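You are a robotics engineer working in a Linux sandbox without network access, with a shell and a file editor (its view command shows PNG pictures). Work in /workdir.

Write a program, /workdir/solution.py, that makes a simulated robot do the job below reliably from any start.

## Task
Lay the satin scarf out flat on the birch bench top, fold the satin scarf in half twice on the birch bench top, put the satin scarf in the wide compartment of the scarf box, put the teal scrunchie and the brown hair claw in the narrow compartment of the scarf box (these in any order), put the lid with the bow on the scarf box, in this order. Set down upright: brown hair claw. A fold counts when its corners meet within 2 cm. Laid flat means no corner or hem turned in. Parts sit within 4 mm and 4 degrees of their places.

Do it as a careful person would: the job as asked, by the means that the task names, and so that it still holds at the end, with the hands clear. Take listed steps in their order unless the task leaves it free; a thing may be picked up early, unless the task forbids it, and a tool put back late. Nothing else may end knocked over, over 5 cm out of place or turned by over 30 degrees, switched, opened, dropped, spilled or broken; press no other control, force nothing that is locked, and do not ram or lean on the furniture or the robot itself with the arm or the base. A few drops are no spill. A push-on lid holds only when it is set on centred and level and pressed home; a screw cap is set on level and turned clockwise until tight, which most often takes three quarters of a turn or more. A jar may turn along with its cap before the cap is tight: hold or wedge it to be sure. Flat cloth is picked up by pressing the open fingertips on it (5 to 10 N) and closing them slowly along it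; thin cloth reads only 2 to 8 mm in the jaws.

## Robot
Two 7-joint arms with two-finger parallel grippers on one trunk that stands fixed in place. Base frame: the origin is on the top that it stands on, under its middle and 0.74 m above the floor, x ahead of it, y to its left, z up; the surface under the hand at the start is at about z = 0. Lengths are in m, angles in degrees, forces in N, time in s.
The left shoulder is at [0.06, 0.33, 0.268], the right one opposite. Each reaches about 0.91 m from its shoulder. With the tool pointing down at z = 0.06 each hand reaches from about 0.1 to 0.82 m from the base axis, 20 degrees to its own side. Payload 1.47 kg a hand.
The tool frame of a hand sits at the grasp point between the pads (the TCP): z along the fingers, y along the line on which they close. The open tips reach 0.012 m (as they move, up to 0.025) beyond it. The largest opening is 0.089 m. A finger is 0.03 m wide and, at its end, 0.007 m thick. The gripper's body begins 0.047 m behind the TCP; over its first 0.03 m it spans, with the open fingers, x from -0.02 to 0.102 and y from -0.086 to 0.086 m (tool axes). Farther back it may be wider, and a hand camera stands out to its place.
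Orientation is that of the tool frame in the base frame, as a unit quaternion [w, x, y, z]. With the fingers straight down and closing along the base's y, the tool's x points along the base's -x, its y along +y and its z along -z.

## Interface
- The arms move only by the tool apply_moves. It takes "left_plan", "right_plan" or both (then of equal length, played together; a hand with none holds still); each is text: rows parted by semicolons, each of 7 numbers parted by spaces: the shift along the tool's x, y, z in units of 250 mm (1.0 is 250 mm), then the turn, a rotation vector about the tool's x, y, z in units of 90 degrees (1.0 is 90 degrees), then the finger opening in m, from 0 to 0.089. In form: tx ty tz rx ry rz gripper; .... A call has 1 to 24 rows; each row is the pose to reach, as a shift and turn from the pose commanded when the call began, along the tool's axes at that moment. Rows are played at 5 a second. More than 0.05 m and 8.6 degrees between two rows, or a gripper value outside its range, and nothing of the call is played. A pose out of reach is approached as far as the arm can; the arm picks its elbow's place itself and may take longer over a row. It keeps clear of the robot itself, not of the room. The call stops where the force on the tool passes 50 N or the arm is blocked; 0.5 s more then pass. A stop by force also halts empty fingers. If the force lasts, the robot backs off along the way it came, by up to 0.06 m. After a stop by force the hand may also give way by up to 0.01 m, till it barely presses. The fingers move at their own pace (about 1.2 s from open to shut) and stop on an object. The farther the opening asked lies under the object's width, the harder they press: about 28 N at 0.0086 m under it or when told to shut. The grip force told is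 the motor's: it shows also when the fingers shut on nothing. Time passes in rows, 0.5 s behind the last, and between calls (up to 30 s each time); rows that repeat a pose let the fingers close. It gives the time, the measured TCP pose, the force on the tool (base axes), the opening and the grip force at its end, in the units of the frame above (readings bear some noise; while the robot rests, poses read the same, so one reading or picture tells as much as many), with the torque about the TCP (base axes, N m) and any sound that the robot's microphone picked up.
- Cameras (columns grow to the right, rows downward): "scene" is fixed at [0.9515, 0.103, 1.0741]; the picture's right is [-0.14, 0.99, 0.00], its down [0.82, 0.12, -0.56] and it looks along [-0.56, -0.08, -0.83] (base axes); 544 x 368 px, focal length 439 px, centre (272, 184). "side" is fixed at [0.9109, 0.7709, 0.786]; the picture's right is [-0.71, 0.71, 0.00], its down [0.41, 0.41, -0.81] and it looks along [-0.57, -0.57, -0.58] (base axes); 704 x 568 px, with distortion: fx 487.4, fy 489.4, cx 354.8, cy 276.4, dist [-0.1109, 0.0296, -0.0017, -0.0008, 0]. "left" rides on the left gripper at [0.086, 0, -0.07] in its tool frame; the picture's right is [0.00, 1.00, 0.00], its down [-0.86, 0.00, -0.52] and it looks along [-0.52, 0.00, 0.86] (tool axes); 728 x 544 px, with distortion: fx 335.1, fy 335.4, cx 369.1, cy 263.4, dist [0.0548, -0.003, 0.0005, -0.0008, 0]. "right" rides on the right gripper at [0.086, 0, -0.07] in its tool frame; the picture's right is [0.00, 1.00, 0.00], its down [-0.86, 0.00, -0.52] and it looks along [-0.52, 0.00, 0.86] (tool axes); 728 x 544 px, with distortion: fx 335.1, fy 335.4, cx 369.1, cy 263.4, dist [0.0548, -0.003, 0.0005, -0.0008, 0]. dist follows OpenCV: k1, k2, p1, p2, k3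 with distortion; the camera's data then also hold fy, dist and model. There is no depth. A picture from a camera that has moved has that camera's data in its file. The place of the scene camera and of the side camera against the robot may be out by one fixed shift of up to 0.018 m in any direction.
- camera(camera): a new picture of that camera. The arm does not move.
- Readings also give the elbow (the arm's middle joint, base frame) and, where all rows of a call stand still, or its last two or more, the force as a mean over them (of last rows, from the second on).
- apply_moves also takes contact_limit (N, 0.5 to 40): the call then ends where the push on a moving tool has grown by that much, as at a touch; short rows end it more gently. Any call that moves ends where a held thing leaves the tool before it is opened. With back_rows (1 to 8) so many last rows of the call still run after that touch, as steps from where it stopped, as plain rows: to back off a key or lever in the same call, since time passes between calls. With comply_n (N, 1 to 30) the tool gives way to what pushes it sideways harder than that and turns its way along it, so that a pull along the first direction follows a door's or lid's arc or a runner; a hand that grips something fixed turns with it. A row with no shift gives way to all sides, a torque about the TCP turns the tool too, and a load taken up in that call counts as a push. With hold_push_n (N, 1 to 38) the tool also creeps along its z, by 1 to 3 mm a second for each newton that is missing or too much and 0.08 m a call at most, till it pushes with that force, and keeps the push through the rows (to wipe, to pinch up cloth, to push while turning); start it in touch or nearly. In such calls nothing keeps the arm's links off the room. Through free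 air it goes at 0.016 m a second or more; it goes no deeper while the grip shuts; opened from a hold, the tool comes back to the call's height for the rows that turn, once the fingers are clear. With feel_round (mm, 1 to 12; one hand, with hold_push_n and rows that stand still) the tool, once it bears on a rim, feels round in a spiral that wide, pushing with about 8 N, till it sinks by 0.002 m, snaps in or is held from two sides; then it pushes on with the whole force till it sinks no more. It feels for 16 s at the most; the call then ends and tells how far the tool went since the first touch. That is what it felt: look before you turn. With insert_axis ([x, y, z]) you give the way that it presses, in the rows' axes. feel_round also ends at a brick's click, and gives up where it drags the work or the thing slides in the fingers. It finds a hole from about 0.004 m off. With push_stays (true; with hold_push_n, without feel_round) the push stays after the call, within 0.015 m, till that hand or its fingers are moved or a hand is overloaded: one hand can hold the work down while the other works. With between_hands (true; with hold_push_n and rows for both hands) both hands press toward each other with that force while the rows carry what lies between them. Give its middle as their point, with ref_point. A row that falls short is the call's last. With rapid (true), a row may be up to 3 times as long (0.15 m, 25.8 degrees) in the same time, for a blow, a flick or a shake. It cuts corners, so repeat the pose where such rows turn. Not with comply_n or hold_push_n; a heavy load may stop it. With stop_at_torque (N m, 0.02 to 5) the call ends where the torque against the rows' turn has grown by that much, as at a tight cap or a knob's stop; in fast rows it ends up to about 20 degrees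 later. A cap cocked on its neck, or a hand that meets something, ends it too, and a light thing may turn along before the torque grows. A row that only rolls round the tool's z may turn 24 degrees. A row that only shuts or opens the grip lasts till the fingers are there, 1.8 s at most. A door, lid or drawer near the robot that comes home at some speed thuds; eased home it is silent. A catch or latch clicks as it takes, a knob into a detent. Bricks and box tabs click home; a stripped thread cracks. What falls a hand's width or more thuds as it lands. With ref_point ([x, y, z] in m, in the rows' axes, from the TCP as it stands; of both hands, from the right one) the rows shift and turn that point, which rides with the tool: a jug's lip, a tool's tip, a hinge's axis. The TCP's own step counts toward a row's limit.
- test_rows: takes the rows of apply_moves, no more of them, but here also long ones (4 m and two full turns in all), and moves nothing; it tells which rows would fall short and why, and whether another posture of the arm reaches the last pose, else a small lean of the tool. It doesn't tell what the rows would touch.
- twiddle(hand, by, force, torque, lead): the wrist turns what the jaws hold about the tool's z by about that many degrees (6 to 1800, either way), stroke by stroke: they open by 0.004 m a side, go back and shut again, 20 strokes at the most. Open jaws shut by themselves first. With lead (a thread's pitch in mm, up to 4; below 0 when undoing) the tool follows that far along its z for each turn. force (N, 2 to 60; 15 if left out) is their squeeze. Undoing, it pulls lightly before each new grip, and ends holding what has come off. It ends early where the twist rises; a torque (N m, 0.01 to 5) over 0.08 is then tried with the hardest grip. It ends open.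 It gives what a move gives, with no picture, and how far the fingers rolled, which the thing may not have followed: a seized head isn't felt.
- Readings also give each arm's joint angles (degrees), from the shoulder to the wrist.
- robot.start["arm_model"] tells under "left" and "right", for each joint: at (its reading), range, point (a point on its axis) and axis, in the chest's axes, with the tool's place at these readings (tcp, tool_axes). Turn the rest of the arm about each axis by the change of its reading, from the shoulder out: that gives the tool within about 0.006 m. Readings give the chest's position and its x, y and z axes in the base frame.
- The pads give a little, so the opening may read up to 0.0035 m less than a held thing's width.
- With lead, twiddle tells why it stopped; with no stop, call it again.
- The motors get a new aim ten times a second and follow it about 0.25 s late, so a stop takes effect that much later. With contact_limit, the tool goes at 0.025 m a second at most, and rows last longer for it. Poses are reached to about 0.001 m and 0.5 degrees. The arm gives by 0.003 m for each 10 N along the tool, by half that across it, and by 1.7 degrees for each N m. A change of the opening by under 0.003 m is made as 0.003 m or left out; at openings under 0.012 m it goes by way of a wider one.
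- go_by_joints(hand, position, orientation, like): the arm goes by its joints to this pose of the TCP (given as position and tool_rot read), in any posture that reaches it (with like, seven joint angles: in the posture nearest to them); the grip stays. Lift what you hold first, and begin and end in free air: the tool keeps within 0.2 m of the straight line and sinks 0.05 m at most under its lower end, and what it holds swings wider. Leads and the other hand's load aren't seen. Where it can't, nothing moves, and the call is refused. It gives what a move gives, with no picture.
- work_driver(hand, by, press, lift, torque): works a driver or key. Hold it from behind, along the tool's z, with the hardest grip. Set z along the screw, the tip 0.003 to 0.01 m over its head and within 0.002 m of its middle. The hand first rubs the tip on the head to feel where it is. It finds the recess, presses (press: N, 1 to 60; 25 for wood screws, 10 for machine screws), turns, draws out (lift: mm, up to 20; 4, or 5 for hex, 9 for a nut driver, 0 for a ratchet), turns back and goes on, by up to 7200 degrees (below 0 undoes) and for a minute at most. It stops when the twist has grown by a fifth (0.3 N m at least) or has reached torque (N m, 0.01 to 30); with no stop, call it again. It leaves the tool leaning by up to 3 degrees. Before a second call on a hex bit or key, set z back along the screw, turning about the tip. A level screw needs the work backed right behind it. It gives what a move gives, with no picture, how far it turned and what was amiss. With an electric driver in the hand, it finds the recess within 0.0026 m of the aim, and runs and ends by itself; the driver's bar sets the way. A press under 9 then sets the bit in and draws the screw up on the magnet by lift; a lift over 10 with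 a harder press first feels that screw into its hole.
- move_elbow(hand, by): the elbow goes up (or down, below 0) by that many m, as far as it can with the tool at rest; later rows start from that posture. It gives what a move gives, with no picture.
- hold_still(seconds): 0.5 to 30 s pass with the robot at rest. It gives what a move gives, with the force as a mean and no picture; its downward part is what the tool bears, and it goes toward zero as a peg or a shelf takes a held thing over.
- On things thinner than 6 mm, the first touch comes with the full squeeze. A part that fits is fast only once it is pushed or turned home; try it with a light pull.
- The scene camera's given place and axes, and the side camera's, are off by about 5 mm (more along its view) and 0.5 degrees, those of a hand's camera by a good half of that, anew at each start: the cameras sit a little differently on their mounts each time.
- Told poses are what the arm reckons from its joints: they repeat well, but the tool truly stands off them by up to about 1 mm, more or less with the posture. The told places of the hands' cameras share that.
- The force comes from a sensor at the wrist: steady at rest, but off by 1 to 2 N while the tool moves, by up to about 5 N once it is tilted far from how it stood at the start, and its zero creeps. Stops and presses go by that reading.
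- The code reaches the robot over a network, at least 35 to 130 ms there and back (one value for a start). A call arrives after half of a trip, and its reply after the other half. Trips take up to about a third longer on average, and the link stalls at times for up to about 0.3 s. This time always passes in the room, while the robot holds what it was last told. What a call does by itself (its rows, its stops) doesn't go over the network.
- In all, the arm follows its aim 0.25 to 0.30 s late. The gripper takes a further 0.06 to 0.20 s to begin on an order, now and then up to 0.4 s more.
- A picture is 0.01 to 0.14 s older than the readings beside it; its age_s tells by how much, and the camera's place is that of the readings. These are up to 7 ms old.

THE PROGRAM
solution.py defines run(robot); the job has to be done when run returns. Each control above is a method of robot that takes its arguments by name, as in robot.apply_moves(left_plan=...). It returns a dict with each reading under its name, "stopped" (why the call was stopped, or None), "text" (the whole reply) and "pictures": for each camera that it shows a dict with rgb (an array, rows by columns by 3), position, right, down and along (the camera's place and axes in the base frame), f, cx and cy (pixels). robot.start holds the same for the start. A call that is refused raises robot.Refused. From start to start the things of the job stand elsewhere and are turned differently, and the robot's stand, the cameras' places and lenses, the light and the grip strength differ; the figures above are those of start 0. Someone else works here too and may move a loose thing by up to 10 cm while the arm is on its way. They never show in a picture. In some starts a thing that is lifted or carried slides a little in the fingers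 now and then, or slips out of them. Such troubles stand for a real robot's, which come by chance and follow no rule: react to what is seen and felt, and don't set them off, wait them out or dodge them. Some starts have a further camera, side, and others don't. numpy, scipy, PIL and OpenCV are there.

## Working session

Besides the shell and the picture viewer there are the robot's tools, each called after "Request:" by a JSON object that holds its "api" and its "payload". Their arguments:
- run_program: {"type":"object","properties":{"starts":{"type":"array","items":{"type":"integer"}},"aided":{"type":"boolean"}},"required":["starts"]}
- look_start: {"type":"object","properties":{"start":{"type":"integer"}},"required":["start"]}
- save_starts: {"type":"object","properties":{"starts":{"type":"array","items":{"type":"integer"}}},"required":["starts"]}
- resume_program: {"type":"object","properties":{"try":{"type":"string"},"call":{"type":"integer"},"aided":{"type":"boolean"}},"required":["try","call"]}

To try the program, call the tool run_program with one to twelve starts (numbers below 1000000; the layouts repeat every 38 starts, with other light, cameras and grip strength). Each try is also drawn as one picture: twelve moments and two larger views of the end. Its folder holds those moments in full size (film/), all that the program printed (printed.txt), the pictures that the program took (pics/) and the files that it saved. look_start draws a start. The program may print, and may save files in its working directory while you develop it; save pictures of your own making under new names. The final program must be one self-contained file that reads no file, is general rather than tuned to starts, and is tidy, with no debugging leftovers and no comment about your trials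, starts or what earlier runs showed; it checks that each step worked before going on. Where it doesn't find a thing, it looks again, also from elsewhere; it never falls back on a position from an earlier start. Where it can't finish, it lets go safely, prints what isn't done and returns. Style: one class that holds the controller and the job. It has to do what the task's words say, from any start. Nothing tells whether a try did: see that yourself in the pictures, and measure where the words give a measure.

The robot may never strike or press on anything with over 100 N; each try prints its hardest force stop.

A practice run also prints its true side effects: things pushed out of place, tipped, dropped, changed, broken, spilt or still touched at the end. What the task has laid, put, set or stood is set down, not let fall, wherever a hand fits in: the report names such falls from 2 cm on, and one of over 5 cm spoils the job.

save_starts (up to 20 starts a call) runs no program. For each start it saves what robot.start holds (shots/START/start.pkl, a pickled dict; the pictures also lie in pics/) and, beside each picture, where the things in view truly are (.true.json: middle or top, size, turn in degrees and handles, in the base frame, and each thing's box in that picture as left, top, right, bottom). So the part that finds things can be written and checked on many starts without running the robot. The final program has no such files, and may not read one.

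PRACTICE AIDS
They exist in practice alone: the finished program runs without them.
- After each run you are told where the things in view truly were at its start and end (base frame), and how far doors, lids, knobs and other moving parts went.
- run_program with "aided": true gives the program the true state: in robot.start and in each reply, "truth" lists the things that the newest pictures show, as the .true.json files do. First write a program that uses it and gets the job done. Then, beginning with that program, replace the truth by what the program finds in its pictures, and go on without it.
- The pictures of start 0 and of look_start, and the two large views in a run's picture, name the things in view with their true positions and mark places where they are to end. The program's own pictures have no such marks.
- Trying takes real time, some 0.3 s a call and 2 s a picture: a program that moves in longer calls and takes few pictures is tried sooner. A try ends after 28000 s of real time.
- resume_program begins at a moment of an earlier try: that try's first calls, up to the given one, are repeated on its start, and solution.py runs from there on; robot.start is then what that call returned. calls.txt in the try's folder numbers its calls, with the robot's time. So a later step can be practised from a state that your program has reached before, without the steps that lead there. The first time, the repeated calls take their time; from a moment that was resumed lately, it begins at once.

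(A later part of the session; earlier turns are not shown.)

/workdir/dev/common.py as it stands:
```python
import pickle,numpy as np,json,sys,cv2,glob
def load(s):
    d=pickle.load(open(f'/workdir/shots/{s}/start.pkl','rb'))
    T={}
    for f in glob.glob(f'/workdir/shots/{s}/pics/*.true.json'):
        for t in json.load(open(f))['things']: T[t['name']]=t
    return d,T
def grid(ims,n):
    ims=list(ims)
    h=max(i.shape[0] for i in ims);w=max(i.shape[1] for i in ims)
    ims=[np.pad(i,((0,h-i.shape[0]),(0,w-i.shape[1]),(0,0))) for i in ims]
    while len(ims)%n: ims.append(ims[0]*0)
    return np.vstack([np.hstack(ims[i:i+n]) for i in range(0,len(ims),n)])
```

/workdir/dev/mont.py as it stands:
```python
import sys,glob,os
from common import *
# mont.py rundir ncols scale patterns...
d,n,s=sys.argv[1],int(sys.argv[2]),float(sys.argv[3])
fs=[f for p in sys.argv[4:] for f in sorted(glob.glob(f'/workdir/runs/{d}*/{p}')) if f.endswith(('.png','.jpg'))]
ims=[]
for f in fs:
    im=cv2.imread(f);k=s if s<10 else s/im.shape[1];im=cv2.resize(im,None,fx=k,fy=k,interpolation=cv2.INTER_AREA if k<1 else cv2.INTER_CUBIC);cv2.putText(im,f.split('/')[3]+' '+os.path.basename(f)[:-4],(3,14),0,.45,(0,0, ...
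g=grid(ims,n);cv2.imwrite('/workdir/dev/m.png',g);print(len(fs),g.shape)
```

Request:
{"api": "run_program", "payload": {"starts": [6,19,3,9], "aided": true}}

```text
start 6: the program ran to its end; ended at 58 s after 44 calls; force stops 0; side effects: none; picture: runs/004_start6/film.png
truly, at the start (base frame, m): satin scarf middle [0.382, -0.043, 0.02], its own corners [[0.418, -0.114, 0.0], [0.442, 0.025, 0.0], [0.327, 0.11, 0.004], [0.228, -0.104, 0.0]], 32% lying open; birch bench top top [0.238, -0.03, 0.0], turned 90.0 degrees; wide compartment of the scarf box top [0.451, 0.248, 0.004], turned 94.0 degrees; teal scrunchie middle [0.216, 0.157, 0.014], its own corners [[0.22, 0.129, 0.015], [0.244, 0.166, 0.013], [0.203, 0.182, 0.013], [0.196, 0.136, 0.014]], 72% lying open; narrow compartment of the scarf box top [0.594, 0.257, 0.004], turned 94.0 degrees; brown hair claw middle [0.241, 0.237, 0.019], turned 81.0 degrees; scarf box middle [0.488, 0.251, 0.021], turned 94.0 degrees; scarf box lid middle [0.474, -0.387, 0.021], turned -174.0 degrees; small dish middle [0.229, 0.197, 0.005], turned 73.0 degrees
truly, at the end (base frame, m): satin scarf middle [0.388, -0.043, 0.018], its own corners [[0.449, -0.125, 0.0], [0.438, 0.022, 0.0], [0.332, 0.114, 0.003], [0.216, -0.09, 0.0]], 36% lying open; birch bench top top [0.238, -0.03, 0.0], turned 90.0 degrees; wide compartment of the scarf box top [0.451, 0.248, 0.004], turned 94.0 degrees; teal scrunchie middle [0.218, 0.158, 0.014], its own corners [[0.222, 0.131, 0.015], [0.245, 0.168, 0.013], [0.204, 0.183, 0.013], [0.197, 0.137, 0.014]], 70% lying open; narrow compartment of the scarf box top [0.594, 0.257, 0.004], turned 94.0 degrees; brown hair claw middle [0.242, 0.239, 0.019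], turned 81.0 degrees; scarf box middle [0.488, 0.251, 0.021], turned 94.0 degrees; scarf box lid middle [0.474, -0.387, 0.021], turned -174.0 degrees; small dish middle [0.23, 0.199, 0.005], turned 73.0 degrees
 rows 3 ['left', 'right'] {} sim 1.9 wall 3.1 [[-0.0004, -0.0, 0.0001, 0.0, -0.0, -0.0463], [0.0001, 0.0, 0.0, 0.0, 0.0, 0.0]] 
   call rows 2 ['left', 'right'] {} sim 1.0 wall 1.6 [[-0.0002, -0.0007, 0.0003, 0.0, -0.1625, 0.1143], [0.0007, 0.0004, -0.0003, 0.0, -0.1625, -0.0002]] 
   call rows 4 ['right', 'left'] {'rapid': True} sim 2.3 wall 3.3 [[0.0003, -0.0002, -0.0005, 0.0, 0.1641, -0.1783], [-0.0004, -0.0001, 0.0002, -0.081, -0.0808, 0.243]] 
## flat [[0.419, -0.116, 0.0], [0.442, 0.025, 0.0], [0.331, 0.114, 0.004], [0.224, -0.096, 0.0]] 0.33 top 0.065 c [0.381, -0.041, 0.019]
   call rows 3 ['left', 'right'] {'rapid': True} sim 2.0 wall 3.0 [[-0.0004, 0.0004, 0.0001, 0.386, -0.2526, -0.0165], [0.0023, 0.0011, 0.0003, 0.0638, 0.2152, 0.0367]] 
   call rows 3 ['left', 'right'] {} sim 1.3 wall 4.2 [[0.0001, 0.0004, 0.0001, -0.0973, -0.0366, -0.0749], [-0.0012, -0.0003, -0.0001, -0.3528, -0.3163, 0.1384]] 
   call rows 7 ['left', 'right'] {'hold_push_n': 7} sim 8.0 wall 41.0 [[0.0013, -0.0019, 0.0001, 0.0638, -0.2152, -0.0367], [-0.0006, 0.0003, -0.0008, -0.1918, -0.3916, 0.0624]] 
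pinched t=48.1 w=152 | l [0.334, 0.094, 0.003, -109.543, 4.818, 14.094] F[-0.5, 0.3, 7.5] gap 0.0 11.6 | r [0.236, -0.083, 0.002, 70.202, -5.425, -14.068] F[-0.4, 0.1, 1.8] gap 0.0 10.1
   call rows 6 ['left', 'right'] {} sim 1.9 wall 5.9 [[-0.0008, 0.0007, -0.0021, 0.0638, 0.0384, 0.0008], [0.0006, 0.0002, -0.001, -0.3528, 0.3897, -0.0688]] 
## mid [[0.419, -0.116, 0.0], [0.442, 0.025, 0.0], [0.334, 0.115, 0.003], [0.226, -0.094, 0.0]] 0.33 top 0.065 c [0.381, -0.04, 0.019]
   call rows 6 ['left', 'right'] {} sim 1.9 wall 4.9 [[0.0114, 0.0123, 0.0001, 2.7885, 1.8207, 3.8574], [-0.006, -0.0023, 0.001, 1.9263, -1.7661, -4.6782]] 
## down [[0.419, -0.116, 0.0], [0.442, 0.025, 0.0], [0.334, 0.116, 0.003], [0.226, -0.094, 0.0]] 0.33 top 0.064 c [0.381, -0.04, 0.019]
   call rows 3 ['left', 'right'] {} sim 1.9 wall 8.1 [[-0.0005, 0.0002, -0.0005, 0.0693, 0.0172, 0.1768], [0.0001, 0.0003, -0.0004, 0.0, -0.1607, 0.0256]] 
   call rows 4 ['left', 'right'] {} sim 1.4 wall 8.5 [[-0.0008, -0.0013, 0.0001, 0.6275, 0.1608, 1.2532], [0.0044, 0.0034, 0.0003, 0.4635, -1.0661, -1.0215]] 
   call rows 4 ['right', 'left'] {'rapid': True} sim 2.3 wall 4.2 [[0.0165, 0.017, -0.0074, -2.993, 2.5973, 5.2655], [-0.0076, -0.0207, 0.0126, -2.8379, -2.2737, -3.4294]] 
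## fold1 [[0.449, -0.125, 0.0], [0.438, 0.022, 0.0], [0.332, 0.114, 0.003], [0.216, -0.09, 0.0]] 0.36 top 0.065 c [0.388, -0.043, 0.018]

start 19: the program ran to its end; ended at 48 s after 44 calls; force stops 3, the hardest at 57 N; side effects: none; picture: runs/004_start19/film.png
truly, at the start (base frame, m): satin scarf middle [0.321, -0.002, 0.017], its own corners [[0.407, -0.091, 0.002], [0.422, 0.046, 0.0], [0.202, 0.047, 0.0], [0.212, -0.162, 0.0]], 44% lying open; birch bench top top [0.238, -0.03, 0.0], turned 90.0 degrees; wide compartment of the scarf box top [0.525, 0.305, 0.004], turned -178.0 degrees; teal scrunchie middle [0.203, 0.326, 0.014], its own corners [[0.184, 0.346, 0.015], [0.185, 0.302, 0.013], [0.228, 0.312, 0.013], [0.208, 0.354, 0.014]], 73% lying open; narrow compartment of the scarf box top [0.52, 0.449, 0.004], turned -178.0 degrees; brown hair claw middle [0.228, 0.245, 0.019], turned -65.0 degrees; scarf box middle [0.524, 0.342, 0.021], turned -178.0 degrees; scarf box lid middle [0.482, -0.437, 0.021], turned -169.0 degrees; small dish middle [0.215, 0.285, 0.005], turned -73.0 degrees
truly, at the end (base frame, m): satin scarf middle [0.337, 0.088, 0.011], its own corners [[0.321, 0.036, 0.0], [0.498, 0.184, 0.0], [0.155, 0.173, 0.0], [0.283, 0.093, 0.001]], 42% lying open; birch bench top top [0.238, -0.03, 0.0], turned 90.0 degrees; wide compartment of the scarf box top [0.525, 0.305, 0.004], turned -178.0 degrees; teal scrunchie middle [0.203, 0.326, 0.014], its own corners [[0.184, 0.346, 0.015], [0.185, 0.302, 0.013], [0.228, 0.312, 0.013], [0.208, 0.354, 0.014]], 73% lying open; narrow compartment of the scarf box top [0.52, 0.449, 0.004], turned -178.0 degrees; brown hair claw middle [0.228, 0.245, 0.019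], turned -65.0 degrees; scarf box middle [0.524, 0.342, 0.021], turned -178.0 degrees; scarf box lid middle [0.482, -0.437, 0.021], turned -169.0 degrees; small dish middle [0.215, 0.285, 0.005], turned -73.0 degrees
0113, 0.0082, -0.2096, -0.04, -2.3281], [0.0037, -0.0128, 0.0102, -0.2783, 0.3819, -1.0097]] 
STOP stopped in row 4 (left hand): the force on the tool passed its limit at 50 N (the readings are from after the stop) (hand on the other arm); the commanded pose is now the measured one
   call rows 4 ['left', 'right'] {} sim 1.7 wall 5.5 [[-0.0006, 0.0037, 0.001, 0.5392, -0.0681, 0.4499], [0.0013, -0.0022, 0.0016, 0.8661, 0.2744, -0.4382]] 
   call rows 7 ['left', 'right'] {'hold_push_n': 7} sim 2.0 wall 14.9 [[0.0003, -0.0034, 0.0002, -0.654, -0.3998, -0.0073], [-0.0012, 0.0023, 0.0003, -0.5751, 0.4761, 0.424]] 
STOP stopped in row 4 (right hand): the held thing left the tool; the commanded pose is now the measured one
pinched t=39.0 w=172 | l [0.198, 0.086, 0.004, -86.236, -1.483, 15.408] F[-0.2, 0.3, 1.0] gap 0.0129 0.2 | r [0.295, 0.108, 0.005, 94.17, 1.765, -14.98] F[-0.1, -0.4, 0.8] gap 0.0141 0.1
   call rows 7 ['left', 'right'] {} sim 1.9 wall 11.0 [[-0.1103, -0.0315, -0.0318, -3.5521, -13.2591, -2.2511], [0.0212, 0.0183, -0.0333, -4.2059, -8.0531, -0.2183]] 
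STOP stopped in row 5 (left hand): the force on the tool passed its limit at 57 N (the readings are from after the stop) (hand on the other arm); the commanded pose is now the measured one
## mid [[0.321, 0.036, 0.0], [0.498, 0.184, 0.0], [0.166, 0.12, 0.008], [0.283, 0.093, 0.002]] 0.38 top 0.092 c [0.34, 0.086, 0.02]
   call rows 9 ['left', 'right'] {} sim 1.3 wall 7.2 [[-0.2347, -0.0661, 0.0803, -5.5085, -27.1158, -4.5199], [0.0311, 0.0378, 0.0772, -6.0095, -20.4753, -1.2455]] 
STOP stopped in row 3 (left hand): the force on the tool passed its limit at 50 N (the readings are from after the stop) (hand on the other arm); the commanded pose is now the measured one
## down [[0.321, 0.036, 0.0], [0.498, 0.184, 0.0], [0.178, 0.114, 0.029], [0.283, 0.093, 0.0]] 0.36 top 0.098 c [0.344, 0.087, 0.02]
   call rows 3 ['left', 'right'] {} sim 2.8 wall 8.5 [[0.0008, 0.0005, -0.0002, 0.0, 0.0822, 0.0793], [-0.0003, 0.0003, 0.0009, 0.0, -0.3234, 0.0036]] 
   call rows 4 ['left', 'right'] {} sim 1.4 wall 2.0 [[0.0001, 0.0018, 0.0003, 0.0, 0.0822, 0.0793], [0.0005, 0.0004, 0.0015, 0.0805, -0.3891, -0.0791]] 
   call rows 3 ['right', 'left'] {'rapid': True} sim 1.6 wall 2.1 [[-0.0002, 0.0004, 0.0017, 0.3365, -0.2366, -0.179], [-0.0005, 0.0013, 0.0003, 0.1621, 0.1616, 0.3244]] 
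## fold1 [[0.321, 0.036, 0.0], [0.498, 0.184, 0.0], [0.155, 0.173, 0.0], [0.283, 0.093, 0.001]] 0.42 top 0.047 c [0.337, 0.088, 0.011]

start 3: the program crashed; ended at 62 s after 53 calls; force stops 0; side effects: scarf lid is still touched; picture: runs/004_start3/film.png
truly, at the start (base frame, m): satin scarf middle [0.363, -0.017, 0.021], its own corners [[0.391, -0.078, 0.0], [0.435, 0.042, 0.0], [0.256, 0.061, 0.001], [0.25, -0.114, 0.0]], 29% lying open; birch bench top top [0.238, -0.03, 0.0], turned 90.0 degrees; wide compartment of the scarf box top [0.46, 0.335, 0.004], turned 90.0 degrees; teal scrunchie middle [0.241, 0.27, 0.014], its own corners [[0.251, 0.296, 0.015], [0.213, 0.275, 0.013], [0.24, 0.241, 0.013], [0.269, 0.277, 0.014]], 71% lying open; narrow compartment of the scarf box top [0.603, 0.335, 0.004], turned 90.0 degrees; brown hair claw middle [0.18, 0.212, 0.019], turned -129.0 degrees; scarf box middle [0.497, 0.335, 0.021], turned 90.0 degrees; scarf box lid middle [0.477, -0.421, 0.021], turned -85.0 degrees; small dish middle [0.21, 0.241, 0.005], turned -137.0 degrees
truly, at the end (base frame, m): satin scarf middle [0.363, -0.017, 0.021], its own corners [[0.391, -0.078, 0.0], [0.435, 0.042, 0.0], [0.256, 0.061, 0.001], [0.25, -0.114, 0.0]], 29% lying open; birch bench top top [0.238, -0.03, 0.0], turned 90.0 degrees; wide compartment of the scarf box top [0.46, 0.335, 0.004], turned 90.0 degrees; teal scrunchie middle [0.218, 0.233, 0.015], its own corners [[0.2, 0.255, 0.014], [0.199, 0.211, 0.013], [0.241, 0.218, 0.019], [0.225, 0.261, 0.014]], 70% lying open; narrow compartment of the scarf box top [0.603, 0.335, 0.004], turned 90.0 degrees; brown hair claw middle [0.599, 0.381, 0.019], turned 1.0 degrees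; scarf box middle [0.497, 0.335, 0.021], turned 90.0 degrees; scarf box lid middle [0.49, 0.239, 0.104], turned 69.0 degrees; small dish middle [0.21, 0.241, 0.005], turned -137.0 degrees
r_force: 27.9
right_joint angles: [19.0, -1.9, -31.3, 133.7, -1.3, 47.8, 73.6]
right_elbow: [0.102, -0.344, 0.562]
right joints allow a turn about the tool's z of: [100.0, -250.0]
chest position: [0.0001, -0.0, 0.268]
chest axes: [[1.0, 0.0, 0.0], [0.0, 1.0, 0.0], [0.0, 0.0, 1.0]]
   call rows 22 ['right'] {} sim 5.0 wall 11.8 [[-0.0046, -0.0976, 0.0001, -22.4291, -0.0953, -0.0637]] 
{'name': 'scarf box lid', 'centre': [0.492, 0.237, 0.11], 'size': [0.225, 0.299, 0.042], 'yaw': 68.0, 'tilt': 0, 'foot_top_z': [0.089, 0.131]}
   call rows 6 ['right'] {} sim 0.9 wall 1.9 [[-0.0049, -0.0973, 0.0485, -22.175, -0.0, -0.0]] 
{'name': 'scarf box lid', 'centre': [0.492, 0.238, 0.108], 'size': [0.225, 0.299, 0.042], 'yaw': 68.0, 'tilt': 0, 'foot_top_z': [0.087, 0.129]} {'name': 'scarf box', 'centre': [0.497, 0.335, 0.021], 'size': [0.216, 0.29, 0.042], 'yaw': 90.0, 'tilt': 0, 'foot_top_z': [0.0, 0.042]}
   call rows 24 ['right'] {'contact_limit': 8} sim 1.2 wall 2.7 [[-0.0058, -0.0846, 0.075, -18.8849, -0.0, -0.0]] 
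Traceback (most recent call last):
  File "solution.py", line 221, in run
    {.382:lambda:cloth(j,0),.321:lambda:cloth(j,1),.363:lambda:rigid(j,0),.381:lambda:rigid(j,1)}[x]()
    ~~~~~~~~~~~~~~~~~~~~~~~~~~~~~~~~~~~~~~~~~~~~~~~~~~~~~~~~~~~~~~~~~~~~~~~~~~~~~~~~~~~~~~~~~~~~~~~~^^
  File "solution.py", line 221, in <lambda>
    {.382:lambda:cloth(j,0),.321:lambda:cloth(j,1),.363:lambda:rigid(j,0),.381:lambda:rigid(j,1)}[x]()
                                                               ~~~~~^^^^^
  File "solution.py", line 214, in rigid
    j.move({h:Q-[0,0,.09,0,0,0]},step=.005,contact_limit=8);j.show('seated',[h]);j.shot(h);print(T['scarf box lid'],j.last['text'])
    ~~~~~~^^^^^^^^^^^^^^^^^^^^^^^^^^^^^^^^^^^^^^^^^^^^^^^^^
  File "solution.py", line 111, in move
    return self.play(rows, grips, **opts)
           ~~~~~~~~~^^^^^^^^^^^^^^^^^^^^^
  File "solution.py", line 84, in play
    self.last = self.robot.apply_moves(**plans, **opts)
                ~~~~~~~~~~~~~~~~~~~~~~^^^^^^^^^^^^^^^^^
Refused: row 1 steps farther than a row can; nothing moved

start 9: the program ran to its end; ended at 67 s after 57 calls; force stops 0; side effects: scarf lid is still touched; picture: runs/004_start9/film.png
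truly, at the start (base frame, m): satin scarf middle [0.381, -0.076, 0.019], its own corners [[0.419, -0.139, 0.0], [0.445, 0.002, 0.0], [0.285, 0.046, 0.004], [0.313, -0.186, 0.0]], 30% lying open; birch bench top top [0.238, -0.03, 0.0], turned 90.0 degrees; wide compartment of the scarf box top [0.443, 0.296, 0.004], turned 80.0 degrees; teal scrunchie middle [0.222, 0.204, 0.014], its own corners [[0.225, 0.176, 0.015], [0.25, 0.212, 0.013], [0.21, 0.23, 0.013], [0.201, 0.184, 0.014]], 71% lying open; narrow compartment of the scarf box top [0.585, 0.271, 0.004], turned 80.0 degrees; brown hair claw middle [0.251, 0.283, 0.019], turned 78.0 degrees; scarf box middle [0.48, 0.29, 0.021], turned 80.0 degrees; scarf box lid middle [0.488, -0.352, 0.021], turned 13.0 degrees; small dish middle [0.237, 0.244, 0.005], turned 70.0 degrees
truly, at the end (base frame, m): satin scarf middle [0.381, -0.076, 0.019], its own corners [[0.419, -0.139, 0.0], [0.445, 0.002, 0.0], [0.285, 0.046, 0.004], [0.313, -0.186, 0.0]], 30% lying open; birch bench top top [0.238, -0.03, 0.0], turned 90.0 degrees; wide compartment of the scarf box top [0.443, 0.296, 0.004], turned 80.0 degrees; teal scrunchie middle [0.576, 0.226, 0.013], its own corners [[0.603, 0.236, 0.015], [0.562, 0.252, 0.013], [0.554, 0.209, 0.013], [0.601, 0.21, 0.014]], 71% lying open; narrow compartment of the scarf box top [0.585, 0.271, 0.004], turned 80.0 degrees; brown hair claw middle [0.594, 0.314, 0.019], turned 170.0 degrees; scarf box middle [0.48, 0.29, 0.021], turned 80.0 degrees; scarf box lid middle [0.477, 0.251, 0.12], turned 76.0 degrees; small dish middle [0.237, 0.244, 0.005], turned 70.0 degrees
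ool's z of: [100.0, -250.0]
chest position: [0.0, 0.0001, 0.2681]
chest axes: [[1.0, 0.0, 0.0], [0.0, 1.0, 0.0], [0.0, 0.0, 1.0]]
   call rows 17 ['right'] {} sim 4.0 wall 8.7 [[0.0005, -0.0431, 0.0004, -4.4775, -0.1426, -0.2129]] 
{'name': 'scarf box lid', 'centre': [0.479, 0.247, 0.121], 'size': [0.225, 0.299, 0.042], 'yaw': 75.0, 'tilt': 0, 'foot_top_z': [0.1, 0.143]}
   call rows 4 ['right'] {} sim 1.0 wall 1.7 [[-0.0013, -0.0415, 0.0475, -4.0085, -0.1277, -0.0997]] 
{'name': 'scarf box lid', 'centre': [0.478, 0.249, 0.119], 'size': [0.225, 0.299, 0.042], 'yaw': 76.0, 'tilt': 0, 'foot_top_z': [0.097, 0.14]} {'name': 'scarf box', 'centre': [0.48, 0.29, 0.021], 'size': [0.216, 0.29, 0.042], 'yaw': 80.0, 'tilt': 0, 'foot_top_z': [0.0, 0.042]}
   call rows 20 ['right'] {'contact_limit': 8} sim 1.6 wall 3.2 [[-0.0013, -0.0383, 0.0785, -4.0085, -0.1556, -0.3271]] 
seated t=64.1 w=260 | r [0.479, 0.252, 0.106, -14.009, -0.156, -0.327] F[-0.2, 0.1, -1.4] gap 0.0804 24.1
{'name': 'scarf box lid', 'centre': [0.477, 0.252, 0.109], 'size': [0.225, 0.299, 0.042], 'yaw': 76.0, 'tilt': 0, 'foot_top_z': [0.088, 0.131]} time_s: 64.1
left_position: [0.2998, 0.5503, 0.2762]
left_tool_rot: [0.0, 1.0, -0.002, -0.001]
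left_wrist_force: [0.1, -0.3, -0.1]
left_torque: [0.05, 0.02, 0.0]
left_finger_gap: 0.07
left_finger_force: 0.1
left_joint angles: [24.2, -51.1, -47.3, 134.1, -35.0, 86.7, -8.0]
left_elbow: [-0.1118, 0.4491, 0.48]
right_position: [0.4786, 0.2516, 0.1324]
right_tool_rot: [-0.003, 0.993, -0.122, 0.001]
right_wrist_force: [-0.2, 0.1, -1.4]
right_torque: [-0.01, -0.04, 0.0]
right_finger_gap: 0.0804
right_finger_force: 24.1
right_joint angles: [51.1, 70.7, 16.3, 22.3, -15.4, 87.5, 71.3]
right_elbow: [0.2331, -0.0929, 0.317]
right hand out of reach, approached as far as the arm can: row 3 (row 3: the arm is stretched; short by 0.005 m and 0.0 degrees)
right joints allow a turn about the tool's z of: [110.0, -250.0]
chest position: [0.0, 0.0001, 0.2681]
chest axes: [[1.0, 0.0, 0.0], [0.0, 1.0, 0.0], [0.0, 0.0, 1.0]]
   call rows 3 ['right'] {} sim 1.3 wall 2.6 [[0.0, 0.0, 0.0001, 0.0, 0.0, 0.0]] 
   call rows 4 ['right'] {} sim 1.1 wall 3.2 [[-0.0008, -0.0009, -0.1398, 0.0, -0.2413, -0.0857]] 
{'name': 'scarf box lid', 'centre': [0.477, 0.251, 0.12], 'size': [0.225, 0.299, 0.042], 'yaw': 76.0, 'tilt': 0, 'foot_top_z': [0.098, 0.142]} {'name': 'scarf box', 'centre': [0.48, 0.29, 0.021], 'size': [0.216, 0.29, 0.042], 'yaw': 80.0, 'tilt': 0, 'foot_top_z': [0.0, 0.042]}
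```

```bash
cd /workdir; ls -la --time-style=full-iso runs/*/solution.py runs/*/printed.txt
```

```text
-rw-r--r-- 1 agent agent  7273 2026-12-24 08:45:27.694868629 +0000 runs/003_start3/printed.txt
-rw-r--r-- 1 agent agent  6217 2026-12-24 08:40:39.031404362 +0000 runs/003_start3/solution.py
-rw-r--r-- 1 agent agent  6923 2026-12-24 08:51:16.754883352 +0000 runs/004_start19/printed.txt
-rw-r--r-- 1 agent agent 10915 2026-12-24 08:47:32.236065209 +0000 runs/004_start19/solution.py
-rw-r--r-- 1 agent agent  8277 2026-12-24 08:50:26.454881230 +0000 runs/004_start3/printed.txt
-rw-r--r-- 1 agent agent 10915 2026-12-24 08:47:33.693531241 +0000 runs/004_start3/solution.py
-rw-r--r-- 1 agent agent  6275 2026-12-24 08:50:59.918882642 +0000 runs/004_start6/printed.txt
-rw-r--r-- 1 agent agent 10915 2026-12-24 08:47:37.784418727 +0000 runs/004_start6/solution.py
-rw-r--r-- 1 agent agent  8366 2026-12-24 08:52:07.802885505 +0000 runs/004_start9/printed.txt
-rw-r--r-- 1 agent agent 10915 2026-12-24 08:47:36.707020397 +0000 runs/004_start9/solution.py
```

```bash
cd /workdir; for s in 6 19; do echo == $s; grep -v '^\(left\|right\|chest\)' runs/004_start$s/printed.txt | head -24 | cut -c1-210; done; for s in 3 9; do echo == $s; grep  '^\(held\|up\|sq\|down\|touch\|STOP\)' runs/004_start$s/printed.txt | cut -c1-210; done;  python3 dev/mont.py 004_start9 4 0.65 'pics/00[1-9]_[lr]*' 'pics/0[1-6]*_[lr]*'
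```

```text
== 6
## start [[0.418, -0.114, 0.0], [0.442, 0.025, 0.0], [0.327, 0.11, 0.004], [0.228, -0.104, 0.0]] 0.32 top 0.065 c [0.382, -0.043, 0.02]
   call rows 14 ['right', 'left'] {'rapid': True} sim 3.5 wall 3.5 [[-0.0001, -0.0004, 0.0003, 0.2522, 0.0682, -0.0004], [-0.0002, -0.0001, -0.0002, 359.919, -0.2429, 0.0812]] 
   call rows 4 ['left', 'right'] {'rapid': True} sim 2.2 wall 2.4 [[-0.0009, 0.0004, -0.0001, 0.0, 0.0, -0.0463], [0.0009, 0.0013, 0.0003, 0.1635, 0.0216, -0.1143]] 
   call rows 3 ['left', 'right'] {} sim 2.1 wall 5.9 [[-0.0001, 0.0002, 0.0002, 0.0, 0.0, -0.0463], [0.0002, 0.0003, 0.0002, 0.1635, 0.0213, 0.0464]] 
   call rows 7 ['left', 'right'] {'hold_push_n': 7} sim 7.9 wall 35.3 [[0.0008, -0.0004, -0.0004, 0.0, -0.1626, -0.2071], [0.0001, 0.0001, -0.001, 0.1635, 0.0211, 0.2071]] 
pinched t=15.7 w=50 | l [0.334, 0.093, 0.003, -90.0, -0.163, 14.793] F[0.8, -0.1, 5.4] gap 0.0008 11.8 | r [0.245, -0.097, 0.002, 90.163, 0.021, -14.793] F[-1.4, -0.2, 5.9] gap 0.0 0.2
   call rows 4 ['left', 'right'] {} sim 1.1 wall 5.0 [[-0.0005, 0.0002, -0.0442, 0.0, 0.1625, 0.1143], [0.0003, -0.0002, -0.0425, 0.0818, 0.0109, -0.2857]] 
STOP stopped in row 3 (left hand): the held thing left the tool; the commanded pose is now the measured one
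   call rows 10 ['left', 'right'] {} sim 2.6 wall 4.3 [[-0.0002, 0.0, -0.0, 0.0, 0.1625, 0.1143], [0.0005, -0.0004, -0.0004, 0.0, -0.0, -0.1143]] 
hang t=19.4 w=64 | l [0.48, 0.07, 0.32, -90.0, 0.163, 15.114] F[0.4, -0.4, -0.2] gap 0.0 4.0 | r [0.48, -0.17, 0.32, 90.0, -0.0, -15.114] F[0.6, -0.4, -0.5] gap 0.0 0.0
## hang [[0.419, -0.116, 0.0], [0.442, 0.025, 0.0], [0.331, 0.114, 0.004], [0.224, -0.096, 0.0]] 0.33 top 0.065 c [0.381, -0.041, 0.019]
   call rows 3 ['left', 'right'] {} sim 1.3 wall 1.7 [[-0.0001, -0.0002, 0.0003, 0.0, 0.1625, 0.1143], [0.0005, 0.0008, -0.0002, 0.0, -0.0813, -0.034]] 
w0.250 t=20.7 w=67 | l [0.48, 0.075, 0.32, -90.0, 0.163, 15.114] F[0.1, -0.1, 0.0] gap 0.0 4.1 | r [0.481, -0.174, 0.32, 90.0, -0.081, -15.034] F[-0.2, -0.1, 0.1] gap 0.0 0.1
   call rows 3 ['left', 'right'] {} sim 1.1 wall 1.4 [[0.0001, 0.0001, 0.0001, 0.0, 0.1625, 0.1143], [0.0007, 0.0006, -0.0003, 0.0, -0.0813, -0.034]] 
w0.260 t=21.8 w=68 | l [0.48, 0.08, 0.32, -90.0, 0.163, 15.114] F[0.2, 0.0, 0.0] gap 0.0 4.1 | r [0.481, -0.179, 0.32, 90.0, -0.081, -15.034] F[0.0, 0.3, 0.0] gap 0.0 0.1
   call rows 3 ['left', 'right'] {} sim 1.2 wall 2.2 [[0.0001, -0.0003, 0.0002, 0.0, 0.1625, 0.1143], [0.0002, 0.0003, -0.0005, 0.0, -0.0813, -0.034]] 
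w0.270 t=23.0 w=70 | l [0.48, 0.085, 0.32, -90.0, 0.163, 15.114] F[-0.2, -0.7, -0.4] gap 0.0 3.4 | r [0.48, -0.185, 0.319, 90.0, -0.081, -15.034] F[-0.2, 0.0, 0.0] gap 0.0 0.1
   call rows 3 ['left', 'right'] {} sim 1.2 wall 2.0 [[-0.0002, -0.0003, 0.0001, 0.0, 0.1625, 0.1143], [-0.0002, 0.0007, -0.0006, 0.0, -0.0813, -0.034]] 
w0.280 t=24.2 w=72 | l [0.48, 0.09, 0.32, -90.0, 0.163, 15.114] F[0.6, -0.5, -0.2] gap 0.0 4.7 | r [0.48, -0.189, 0.319, 90.0, -0.081, -15.034] F[-0.4, 0.4, 0.1] gap 0.0 0.1
   call rows 3 ['left', 'right'] {} sim 1.2 wall 1.9 [[-0.0002, -0.0001, -0.0001, 0.0, 0.1625, 0.1143], [-0.0002, 0.0006, -0.0005, -0.0, -0.0813, -0.034]] 
w0.290 t=25.4 w=74 | l [0.48, 0.095, 0.32, -90.0, 0.163, 15.114] F[0.2, -0.5, -0.3] gap 0.0 3.7 | r [0.48, -0.194, 0.319, 90.0, -0.081, -15.034] F[-0.1, 0.1, 0.1] gap 0.0 0.1
## taut [[0.419, -0.116, 0.0], [0.442, 0.025, 0.0], [0.331, 0.114, 0.004], [0.224, -0.096, 0.0]] 0.33 top 0.065 c [0.381, -0.041, 0.019]
   call rows 18 ['left', 'right'] {} sim 6.2 wall 10.3 [[-0.0008, 0.0, -0.0, 0.0, 0.1625, 0.1143], [0.0196, 0.0001, 0.014, 0.1635, -0.0598, -0.0341]] 
## laid [[0.419, -0.116, 0.0], [0.442, 0.025, 0.0], [0.331, 0.114, 0.004], [0.224, -0.096, 0.0]] 0.33 top 0.065 c [0.381, -0.041, 0.019]
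== 19
## start [[0.407, -0.091, 0.002], [0.422, 0.046, 0.0], [0.202, 0.047, 0.0], [0.212, -0.162, 0.0]] 0.44 top 0.064 c [0.321, -0.002, 0.017]
   call rows 14 ['right', 'left'] {'rapid': True} sim 3.5 wall 3.6 [[0.0003, -0.0002, 0.0003, -0.1683, -0.1277, -0.1001], [-0.0002, -0.0006, -0.0002, 359.5951, 0.0813, 0.0807]] 
   call rows 5 ['left', 'right'] {'rapid': True} sim 1.8 wall 2.0 [[-0.0007, 0.0009, -0.001, -0.245, 0.1937, -0.3786], [0.0003, -0.0006, -0.0008, 0.0, 0.0813, -0.1946]] 
   call rows 3 ['left', 'right'] {} sim 3.7 wall 5.8 [[0.0002, -0.0007, 0.0008, -0.1635, 0.1029, 0.1945], [0.0, 0.0005, -0.0, 0.0, 0.0813, -0.034]] 
   call rows 7 ['left', 'right'] {'hold_push_n': 7} sim 3.4 wall 13.9 [[0.0008, -0.0017, 0.0009, -0.1635, -0.3035, 0.1147], [0.0003, 0.0009, -0.0004, 0.0817, -0.0706, 0.1371]] 
pinched t=12.4 w=28 | l [0.219, 0.038, 0.004, -90.163, -0.303, 15.115] F[-0.5, 0.3, 7.5] gap 0.0019 20.6 | r [0.222, -0.146, 0.003, 90.082, -0.071, -14.863] F[-0.4, -0.5, 5.6] gap 0.0 17.2
   call rows 4 ['left', 'right'] {} sim 1.8 wall 9.5 [[-0.0003, 0.0013, -0.001, 0.0, 0.1625, 0.1143], [-0.0002, -0.0004, -0.0011, -0.1635, 0.141, -0.1145]] 
   call rows 10 ['left', 'right'] {} sim 2.7 wall 16.9 [[0.0013, 0.0009, -0.0029, -0.0, 0.1625, 0.1143], [0.0, -0.0022, -0.0013, -0.1635, 0.1412, 0.0462]] 
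hang t=16.9 w=60 | l [0.481, 0.071, 0.317, -90.0, 0.163, 15.114] F[-0.5, 0.2, 0.7] gap 0.0019 21.3 | r [0.48, -0.172, 0.319, 89.837, 0.141, -14.954] F[-0.1, 0.1, 0.0] gap 0.0 17.3
## hang [[0.422, -0.017, 0.003], [0.505, 0.144, 0.013], [0.481, 0.079, 0.313], [0.44, 0.071, 0.13]] 0.12 top 0.327 c [0.479, 0.064, 0.16]
   call rows 3 ['left', 'right'] {} sim 1.3 wall 5.3 [[-0.0005, -0.0001, 0.0001, 0.0, 0.0813, -0.2875], [0.0001, 0.0003, -0.0006, -0.1635, 0.0598, -0.0341]] 
w0.250 t=18.2 w=67 | l [0.479, 0.075, 0.32, -90.0, 0.081, 14.713] F[-0.5, -0.2, 0.2] gap 0.0019 20.9 | r [0.48, -0.175, 0.319, 89.837, 0.06, -15.034] F[0.1, 0.0, 0.1] gap 0.0 17.2
   call rows 3 ['left', 'right'] {} sim 1.2 wall 4.9 [[-0.0006, 0.0004, 0.0001, 0.0, 0.2439, -0.2875], [-0.0002, 0.0008, -0.0009, -0.1635, 0.0598, -0.0341]] 
w0.260 t=19.4 w=72 | l [0.479, 0.08, 0.32, -90.0, 0.244, 14.713] F[-0.7, 0.0, 0.3] gap 0.0019 20.7 | r [0.48, -0.179, 0.319, 89.837, 0.06, -15.034] F[-0.1, 0.1, 0.1] gap 0.0 17.4
   call rows 3 ['left', 'right'] {} sim 1.3 wall 5.1 [[-0.0006, 0.0005, 0.0004, 0.0, 0.2439, -0.2875], [-0.0001, 0.0005, -0.0007, -0.1635, 0.0598, -0.0341]] 
w0.270 t=20.7 w=77 | l [0.479, 0.085, 0.32, -90.0, 0.244, 14.713] F[-0.4, 0.4, 0.5] gap 0.0019 20.6 | r [0.48, -0.184, 0.319, 89.837, 0.06, -15.034] F[0.1, 0.1, 0.1] gap 0.0 16.3
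   call rows 3 ['left', 'right'] {} sim 1.2 wall 6.5 [[-0.0005, -0.0002, -0.0, 0.0, 0.2439, -0.2875], [-0.0001, 0.0005, -0.0005, -0.1635, 0.0598, -0.0341]] 
w0.280 t=21.9 w=83 | l [0.479, 0.09, 0.32, -90.0, 0.244, 14.713] F[-0.5, 0.2, 0.2] gap 0.0019 20.9 | r [0.48, -0.189, 0.319, 89.837, 0.06, -15.034] F[0.0, 0.1, 0.0] gap 0.0 16.8
   call rows 3 ['left', 'right'] {} sim 1.3 wall 5.1 [[-0.0004, -0.0001, 0.0001, 0.0, 0.2439, -0.2875], [-0.0002, 0.0005, -0.0007, -0.1635, 0.0598, -0.0341]] 
w0.290 t=23.2 w=88 | l [0.48, 0.095, 0.32, -90.0, 0.244, 14.713] F[-0.5, 0.2, 0.7] gap 0.0019 20.9 | r [0.48, -0.194, 0.319, 89.837, 0.06, -15.034] F[0.0, 0.1, 0.0] gap 0.0 16.9
## taut [[0.416, 0.004, 0.004], [0.49, 0.169, 0.016], [0.48, 0.103, 0.316], [0.442, 0.094, 0.132]] 0.12 top 0.33 c [0.477, 0.086, 0.162]
   call rows 18 ['left', 'right'] {} sim 4.4 wall 28.2 [[-0.0016, 0.0007, 0.0012, 0.0, 0.1626, -0.2071], [0.02, 0.0019, 0.0132, -0.1635, -0.1841, -0.1141]] 
## laid [[0.324, 0.035, 0.0], [0.504, 0.181, 0.0], [0.209, 0.101, 0.004], [0.288, 0.091, 0.003]] 0.39 top 0.048 c [0.34, 0.085, 0.013]
   call rows 3 ['left', 'right'] {} sim 2.1 wall 9.7 [[0.0003, -0.0001, -0.0002, 0.0, 0.0, 0.0], [0.0004, -0.0001, 0.0001, 0.0, 0.0, 0.0]] 
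== 3
held t=10.1 w=21 | l [0.18, 0.212, 0.025, -129.329, 0.256, -0.005] F[-0.3, -0.1, 0.1] gap 0.0199 28.2
up t=11.4 w=25 | l [0.18, 0.212, 0.109, -128.817, -0.0, -0.0] F[-0.2, 0.0, 0.3] gap 0.0199 27.5
down t=17.2 w=38 | l [0.605, 0.379, 0.024, -0.229, -0.229, 0.115] F[-6.6, 2.4, 22.5] gap 0.0199 28.4
STOP stopped in row 3 (left hand): the held thing left the tool; the commanded pose is now the measured one
sq t=24.5 w=56 | l [0.241, 0.27, 0.009, 42.922, 0.107, 0.042] F[-0.2, 0.0, 0.0] gap 0.06 0.0
sq t=30.3 w=80 | l [0.241, 0.27, 0.009, 42.922, 0.107, 0.042] F[-0.2, 0.0, 0.0] gap 0.0499 0.1
held t=36.3 w=104 | l [0.241, 0.27, 0.009, 42.922, 0.107, 0.042] F[-0.2, 0.1, 0.1] gap 0.0404 0.2
up t=37.6 w=113 | l [0.241, 0.27, 0.109, 42.922, -0.042, 0.107] F[-0.1, -0.1, 0.2] gap 0.04 0.1
down t=41.8 w=121 | l [0.603, 0.289, 0.011, 0.115, -0.115, 0.229] F[0.0, -0.2, 0.3] gap 0.04 0.0
STOP stopped in row 7 (right hand): the force on the tool changed by as much as was asked; the commanded pose now lies on the row's line, as far along as the tool got
touch t=49.9 w=139 | r [0.478, -0.421, 0.014, -85.056, -0.162, -0.007] F[-0.1, -0.1, 0.9] gap 0.0499 0.1
held t=52.8 w=146 | r [0.477, -0.421, 0.018, -85.056, -0.162, -0.007] F[-0.1, 0.0, -0.1] gap 0.024 27.8
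up t=54.4 w=151 | r [0.478, -0.421, 0.118, -85.056, -0.162, -0.007] F[0.0, 0.0, -1.2] gap 0.024 27.9
== 9
held t=12.2 w=25 | l [0.251, 0.283, 0.009, -102.018, 0.034, 0.322] F[-0.1, -0.2, 0.0] gap 0.024 28.3
up t=13.4 w=29 | l [0.251, 0.283, 0.11, -102.018, 0.072, -0.089] F[-0.2, 0.1, 0.1] gap 0.024 25.7
down t=18.3 w=40 | l [0.593, 0.315, 0.011, -10.098, -0.084, 0.353] F[0.2, -0.9, -0.6] gap 0.024 28.7
sq t=26.5 w=57 | l [0.222, 0.204, 0.009, -109.95, -0.066, 0.094] F[-0.1, -0.1, -0.1] gap 0.0596 0.0
sq t=32.3 w=84 | l [0.222, 0.204, 0.009, -109.95, -0.066, 0.094] F[0.2, -0.2, 0.0] gap 0.0496 0.0
held t=38.3 w=130 | l [0.222, 0.204, 0.009, -109.95, -0.066, 0.094] F[0.1, -0.2, -0.1] gap 0.0028 11.2
up t=39.6 w=148 | l [0.221, 0.204, 0.11, -110.11, -0.094, -0.066] F[0.0, -0.1, -0.6] gap 0.0028 11.4
down t=44.7 w=205 | l [0.577, 0.227, 0.011, -9.87, 0.114, -0.01] F[0.0, -0.5, -0.4] gap 0.0024 10.7
STOP stopped in row 8 (right hand): the force on the tool changed by as much as was asked; the commanded pose now lies on the row's line, as far along as the tool got
touch t=53.3 w=230 | r [0.489, -0.352, 0.004, -76.926, -0.018, 0.161] F[-1.1, 0.2, 3.1] gap 0.0864 1.2
held t=55.9 w=236 | r [0.489, -0.352, 0.018, -76.926, -0.09, 0.071] F[-0.2, 0.0, 1.5] gap 0.0804 25.5
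up t=57.5 w=242 | r [0.489, -0.353, 0.117, -76.926, -0.018, 0.161] F[-0.4, 0.0, -1.4] gap 0.0804 26.0
23 (2124, 1892, 3)
```

View /workdir/dev/m.png

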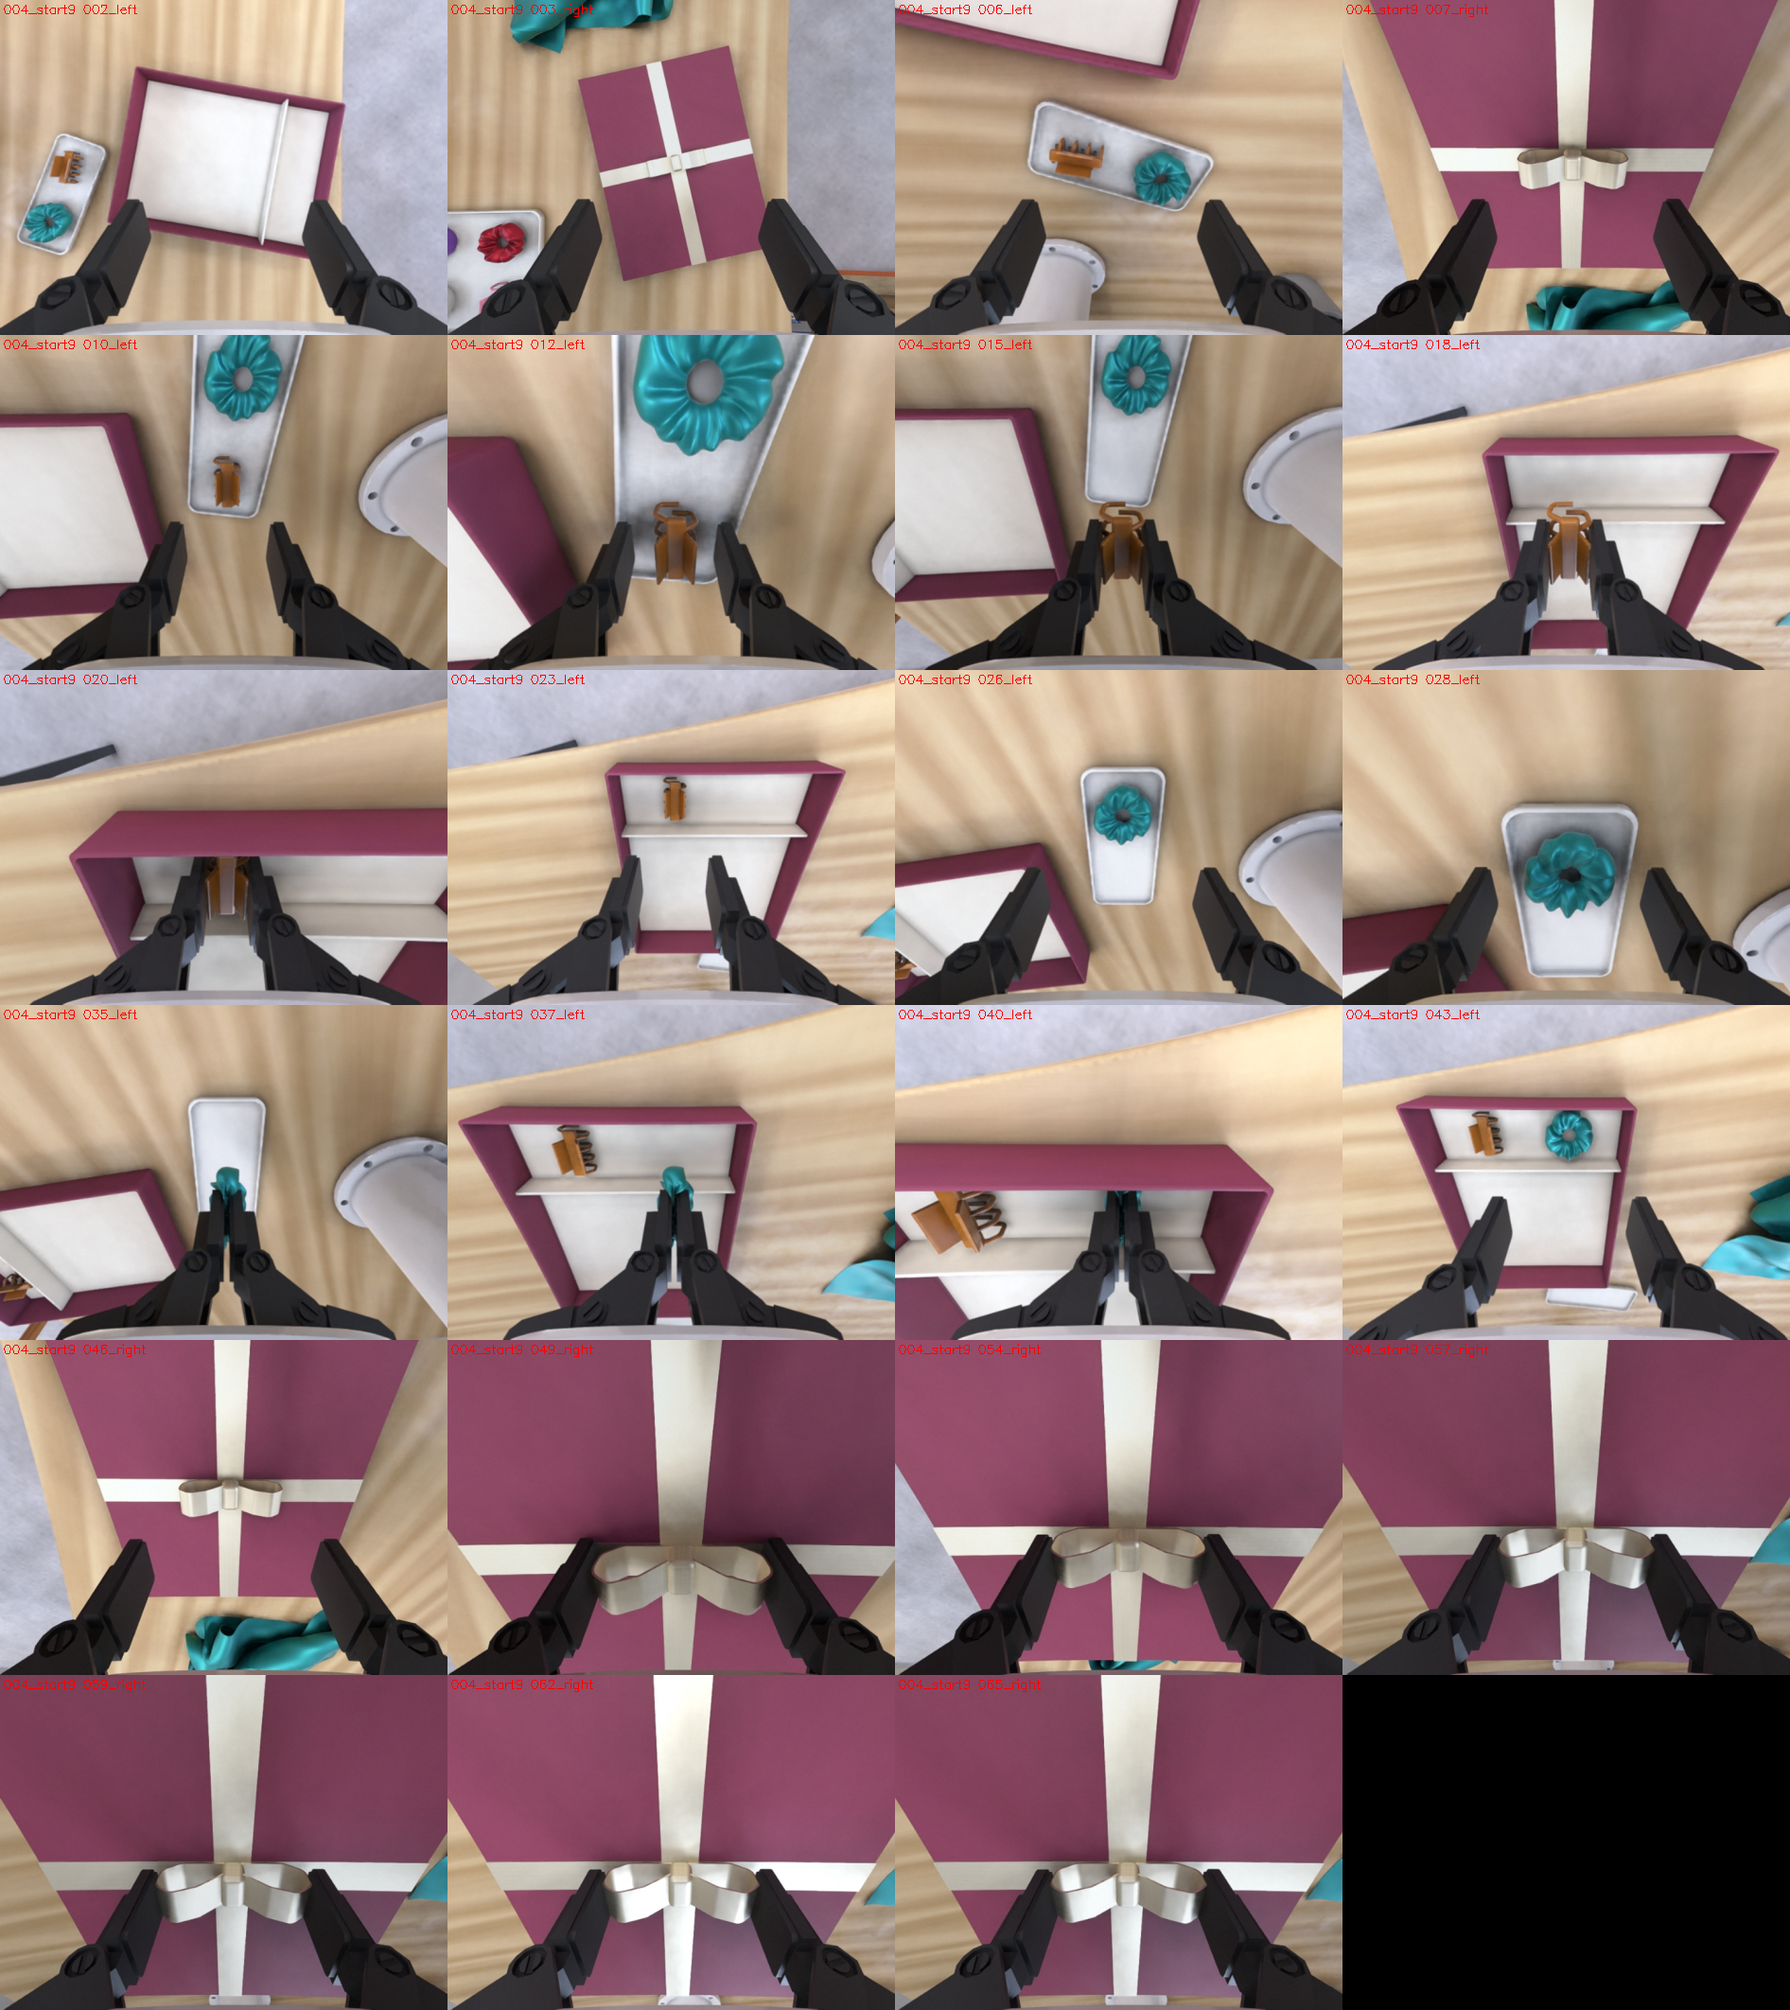

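```bash
cd /workdir; ls runs/004_start6/pics | grep png | tr '\n' ' '; python3 dev/mont.py '004_start[16]' 3 0.8 'pics/00[3-9]_[lr]*' 'pics/01[0]_[lr]*'
```

```text
000_left.png 000_right.png 000_scene.png 000_side.png 001_scene.png 003_right.png 009_left.png 010_right.png 013_scene.png 020_scene.png 021_left.png 024_scene.png 025_left.png 028_left.png 029_right.png 032_right.png 037_left.png 038_right.png 040_left.png 041_scene.png 043_left.png 044_right.png 048_left.png 049_right.png 051_right.png 6 (870, 1746, 3)
```

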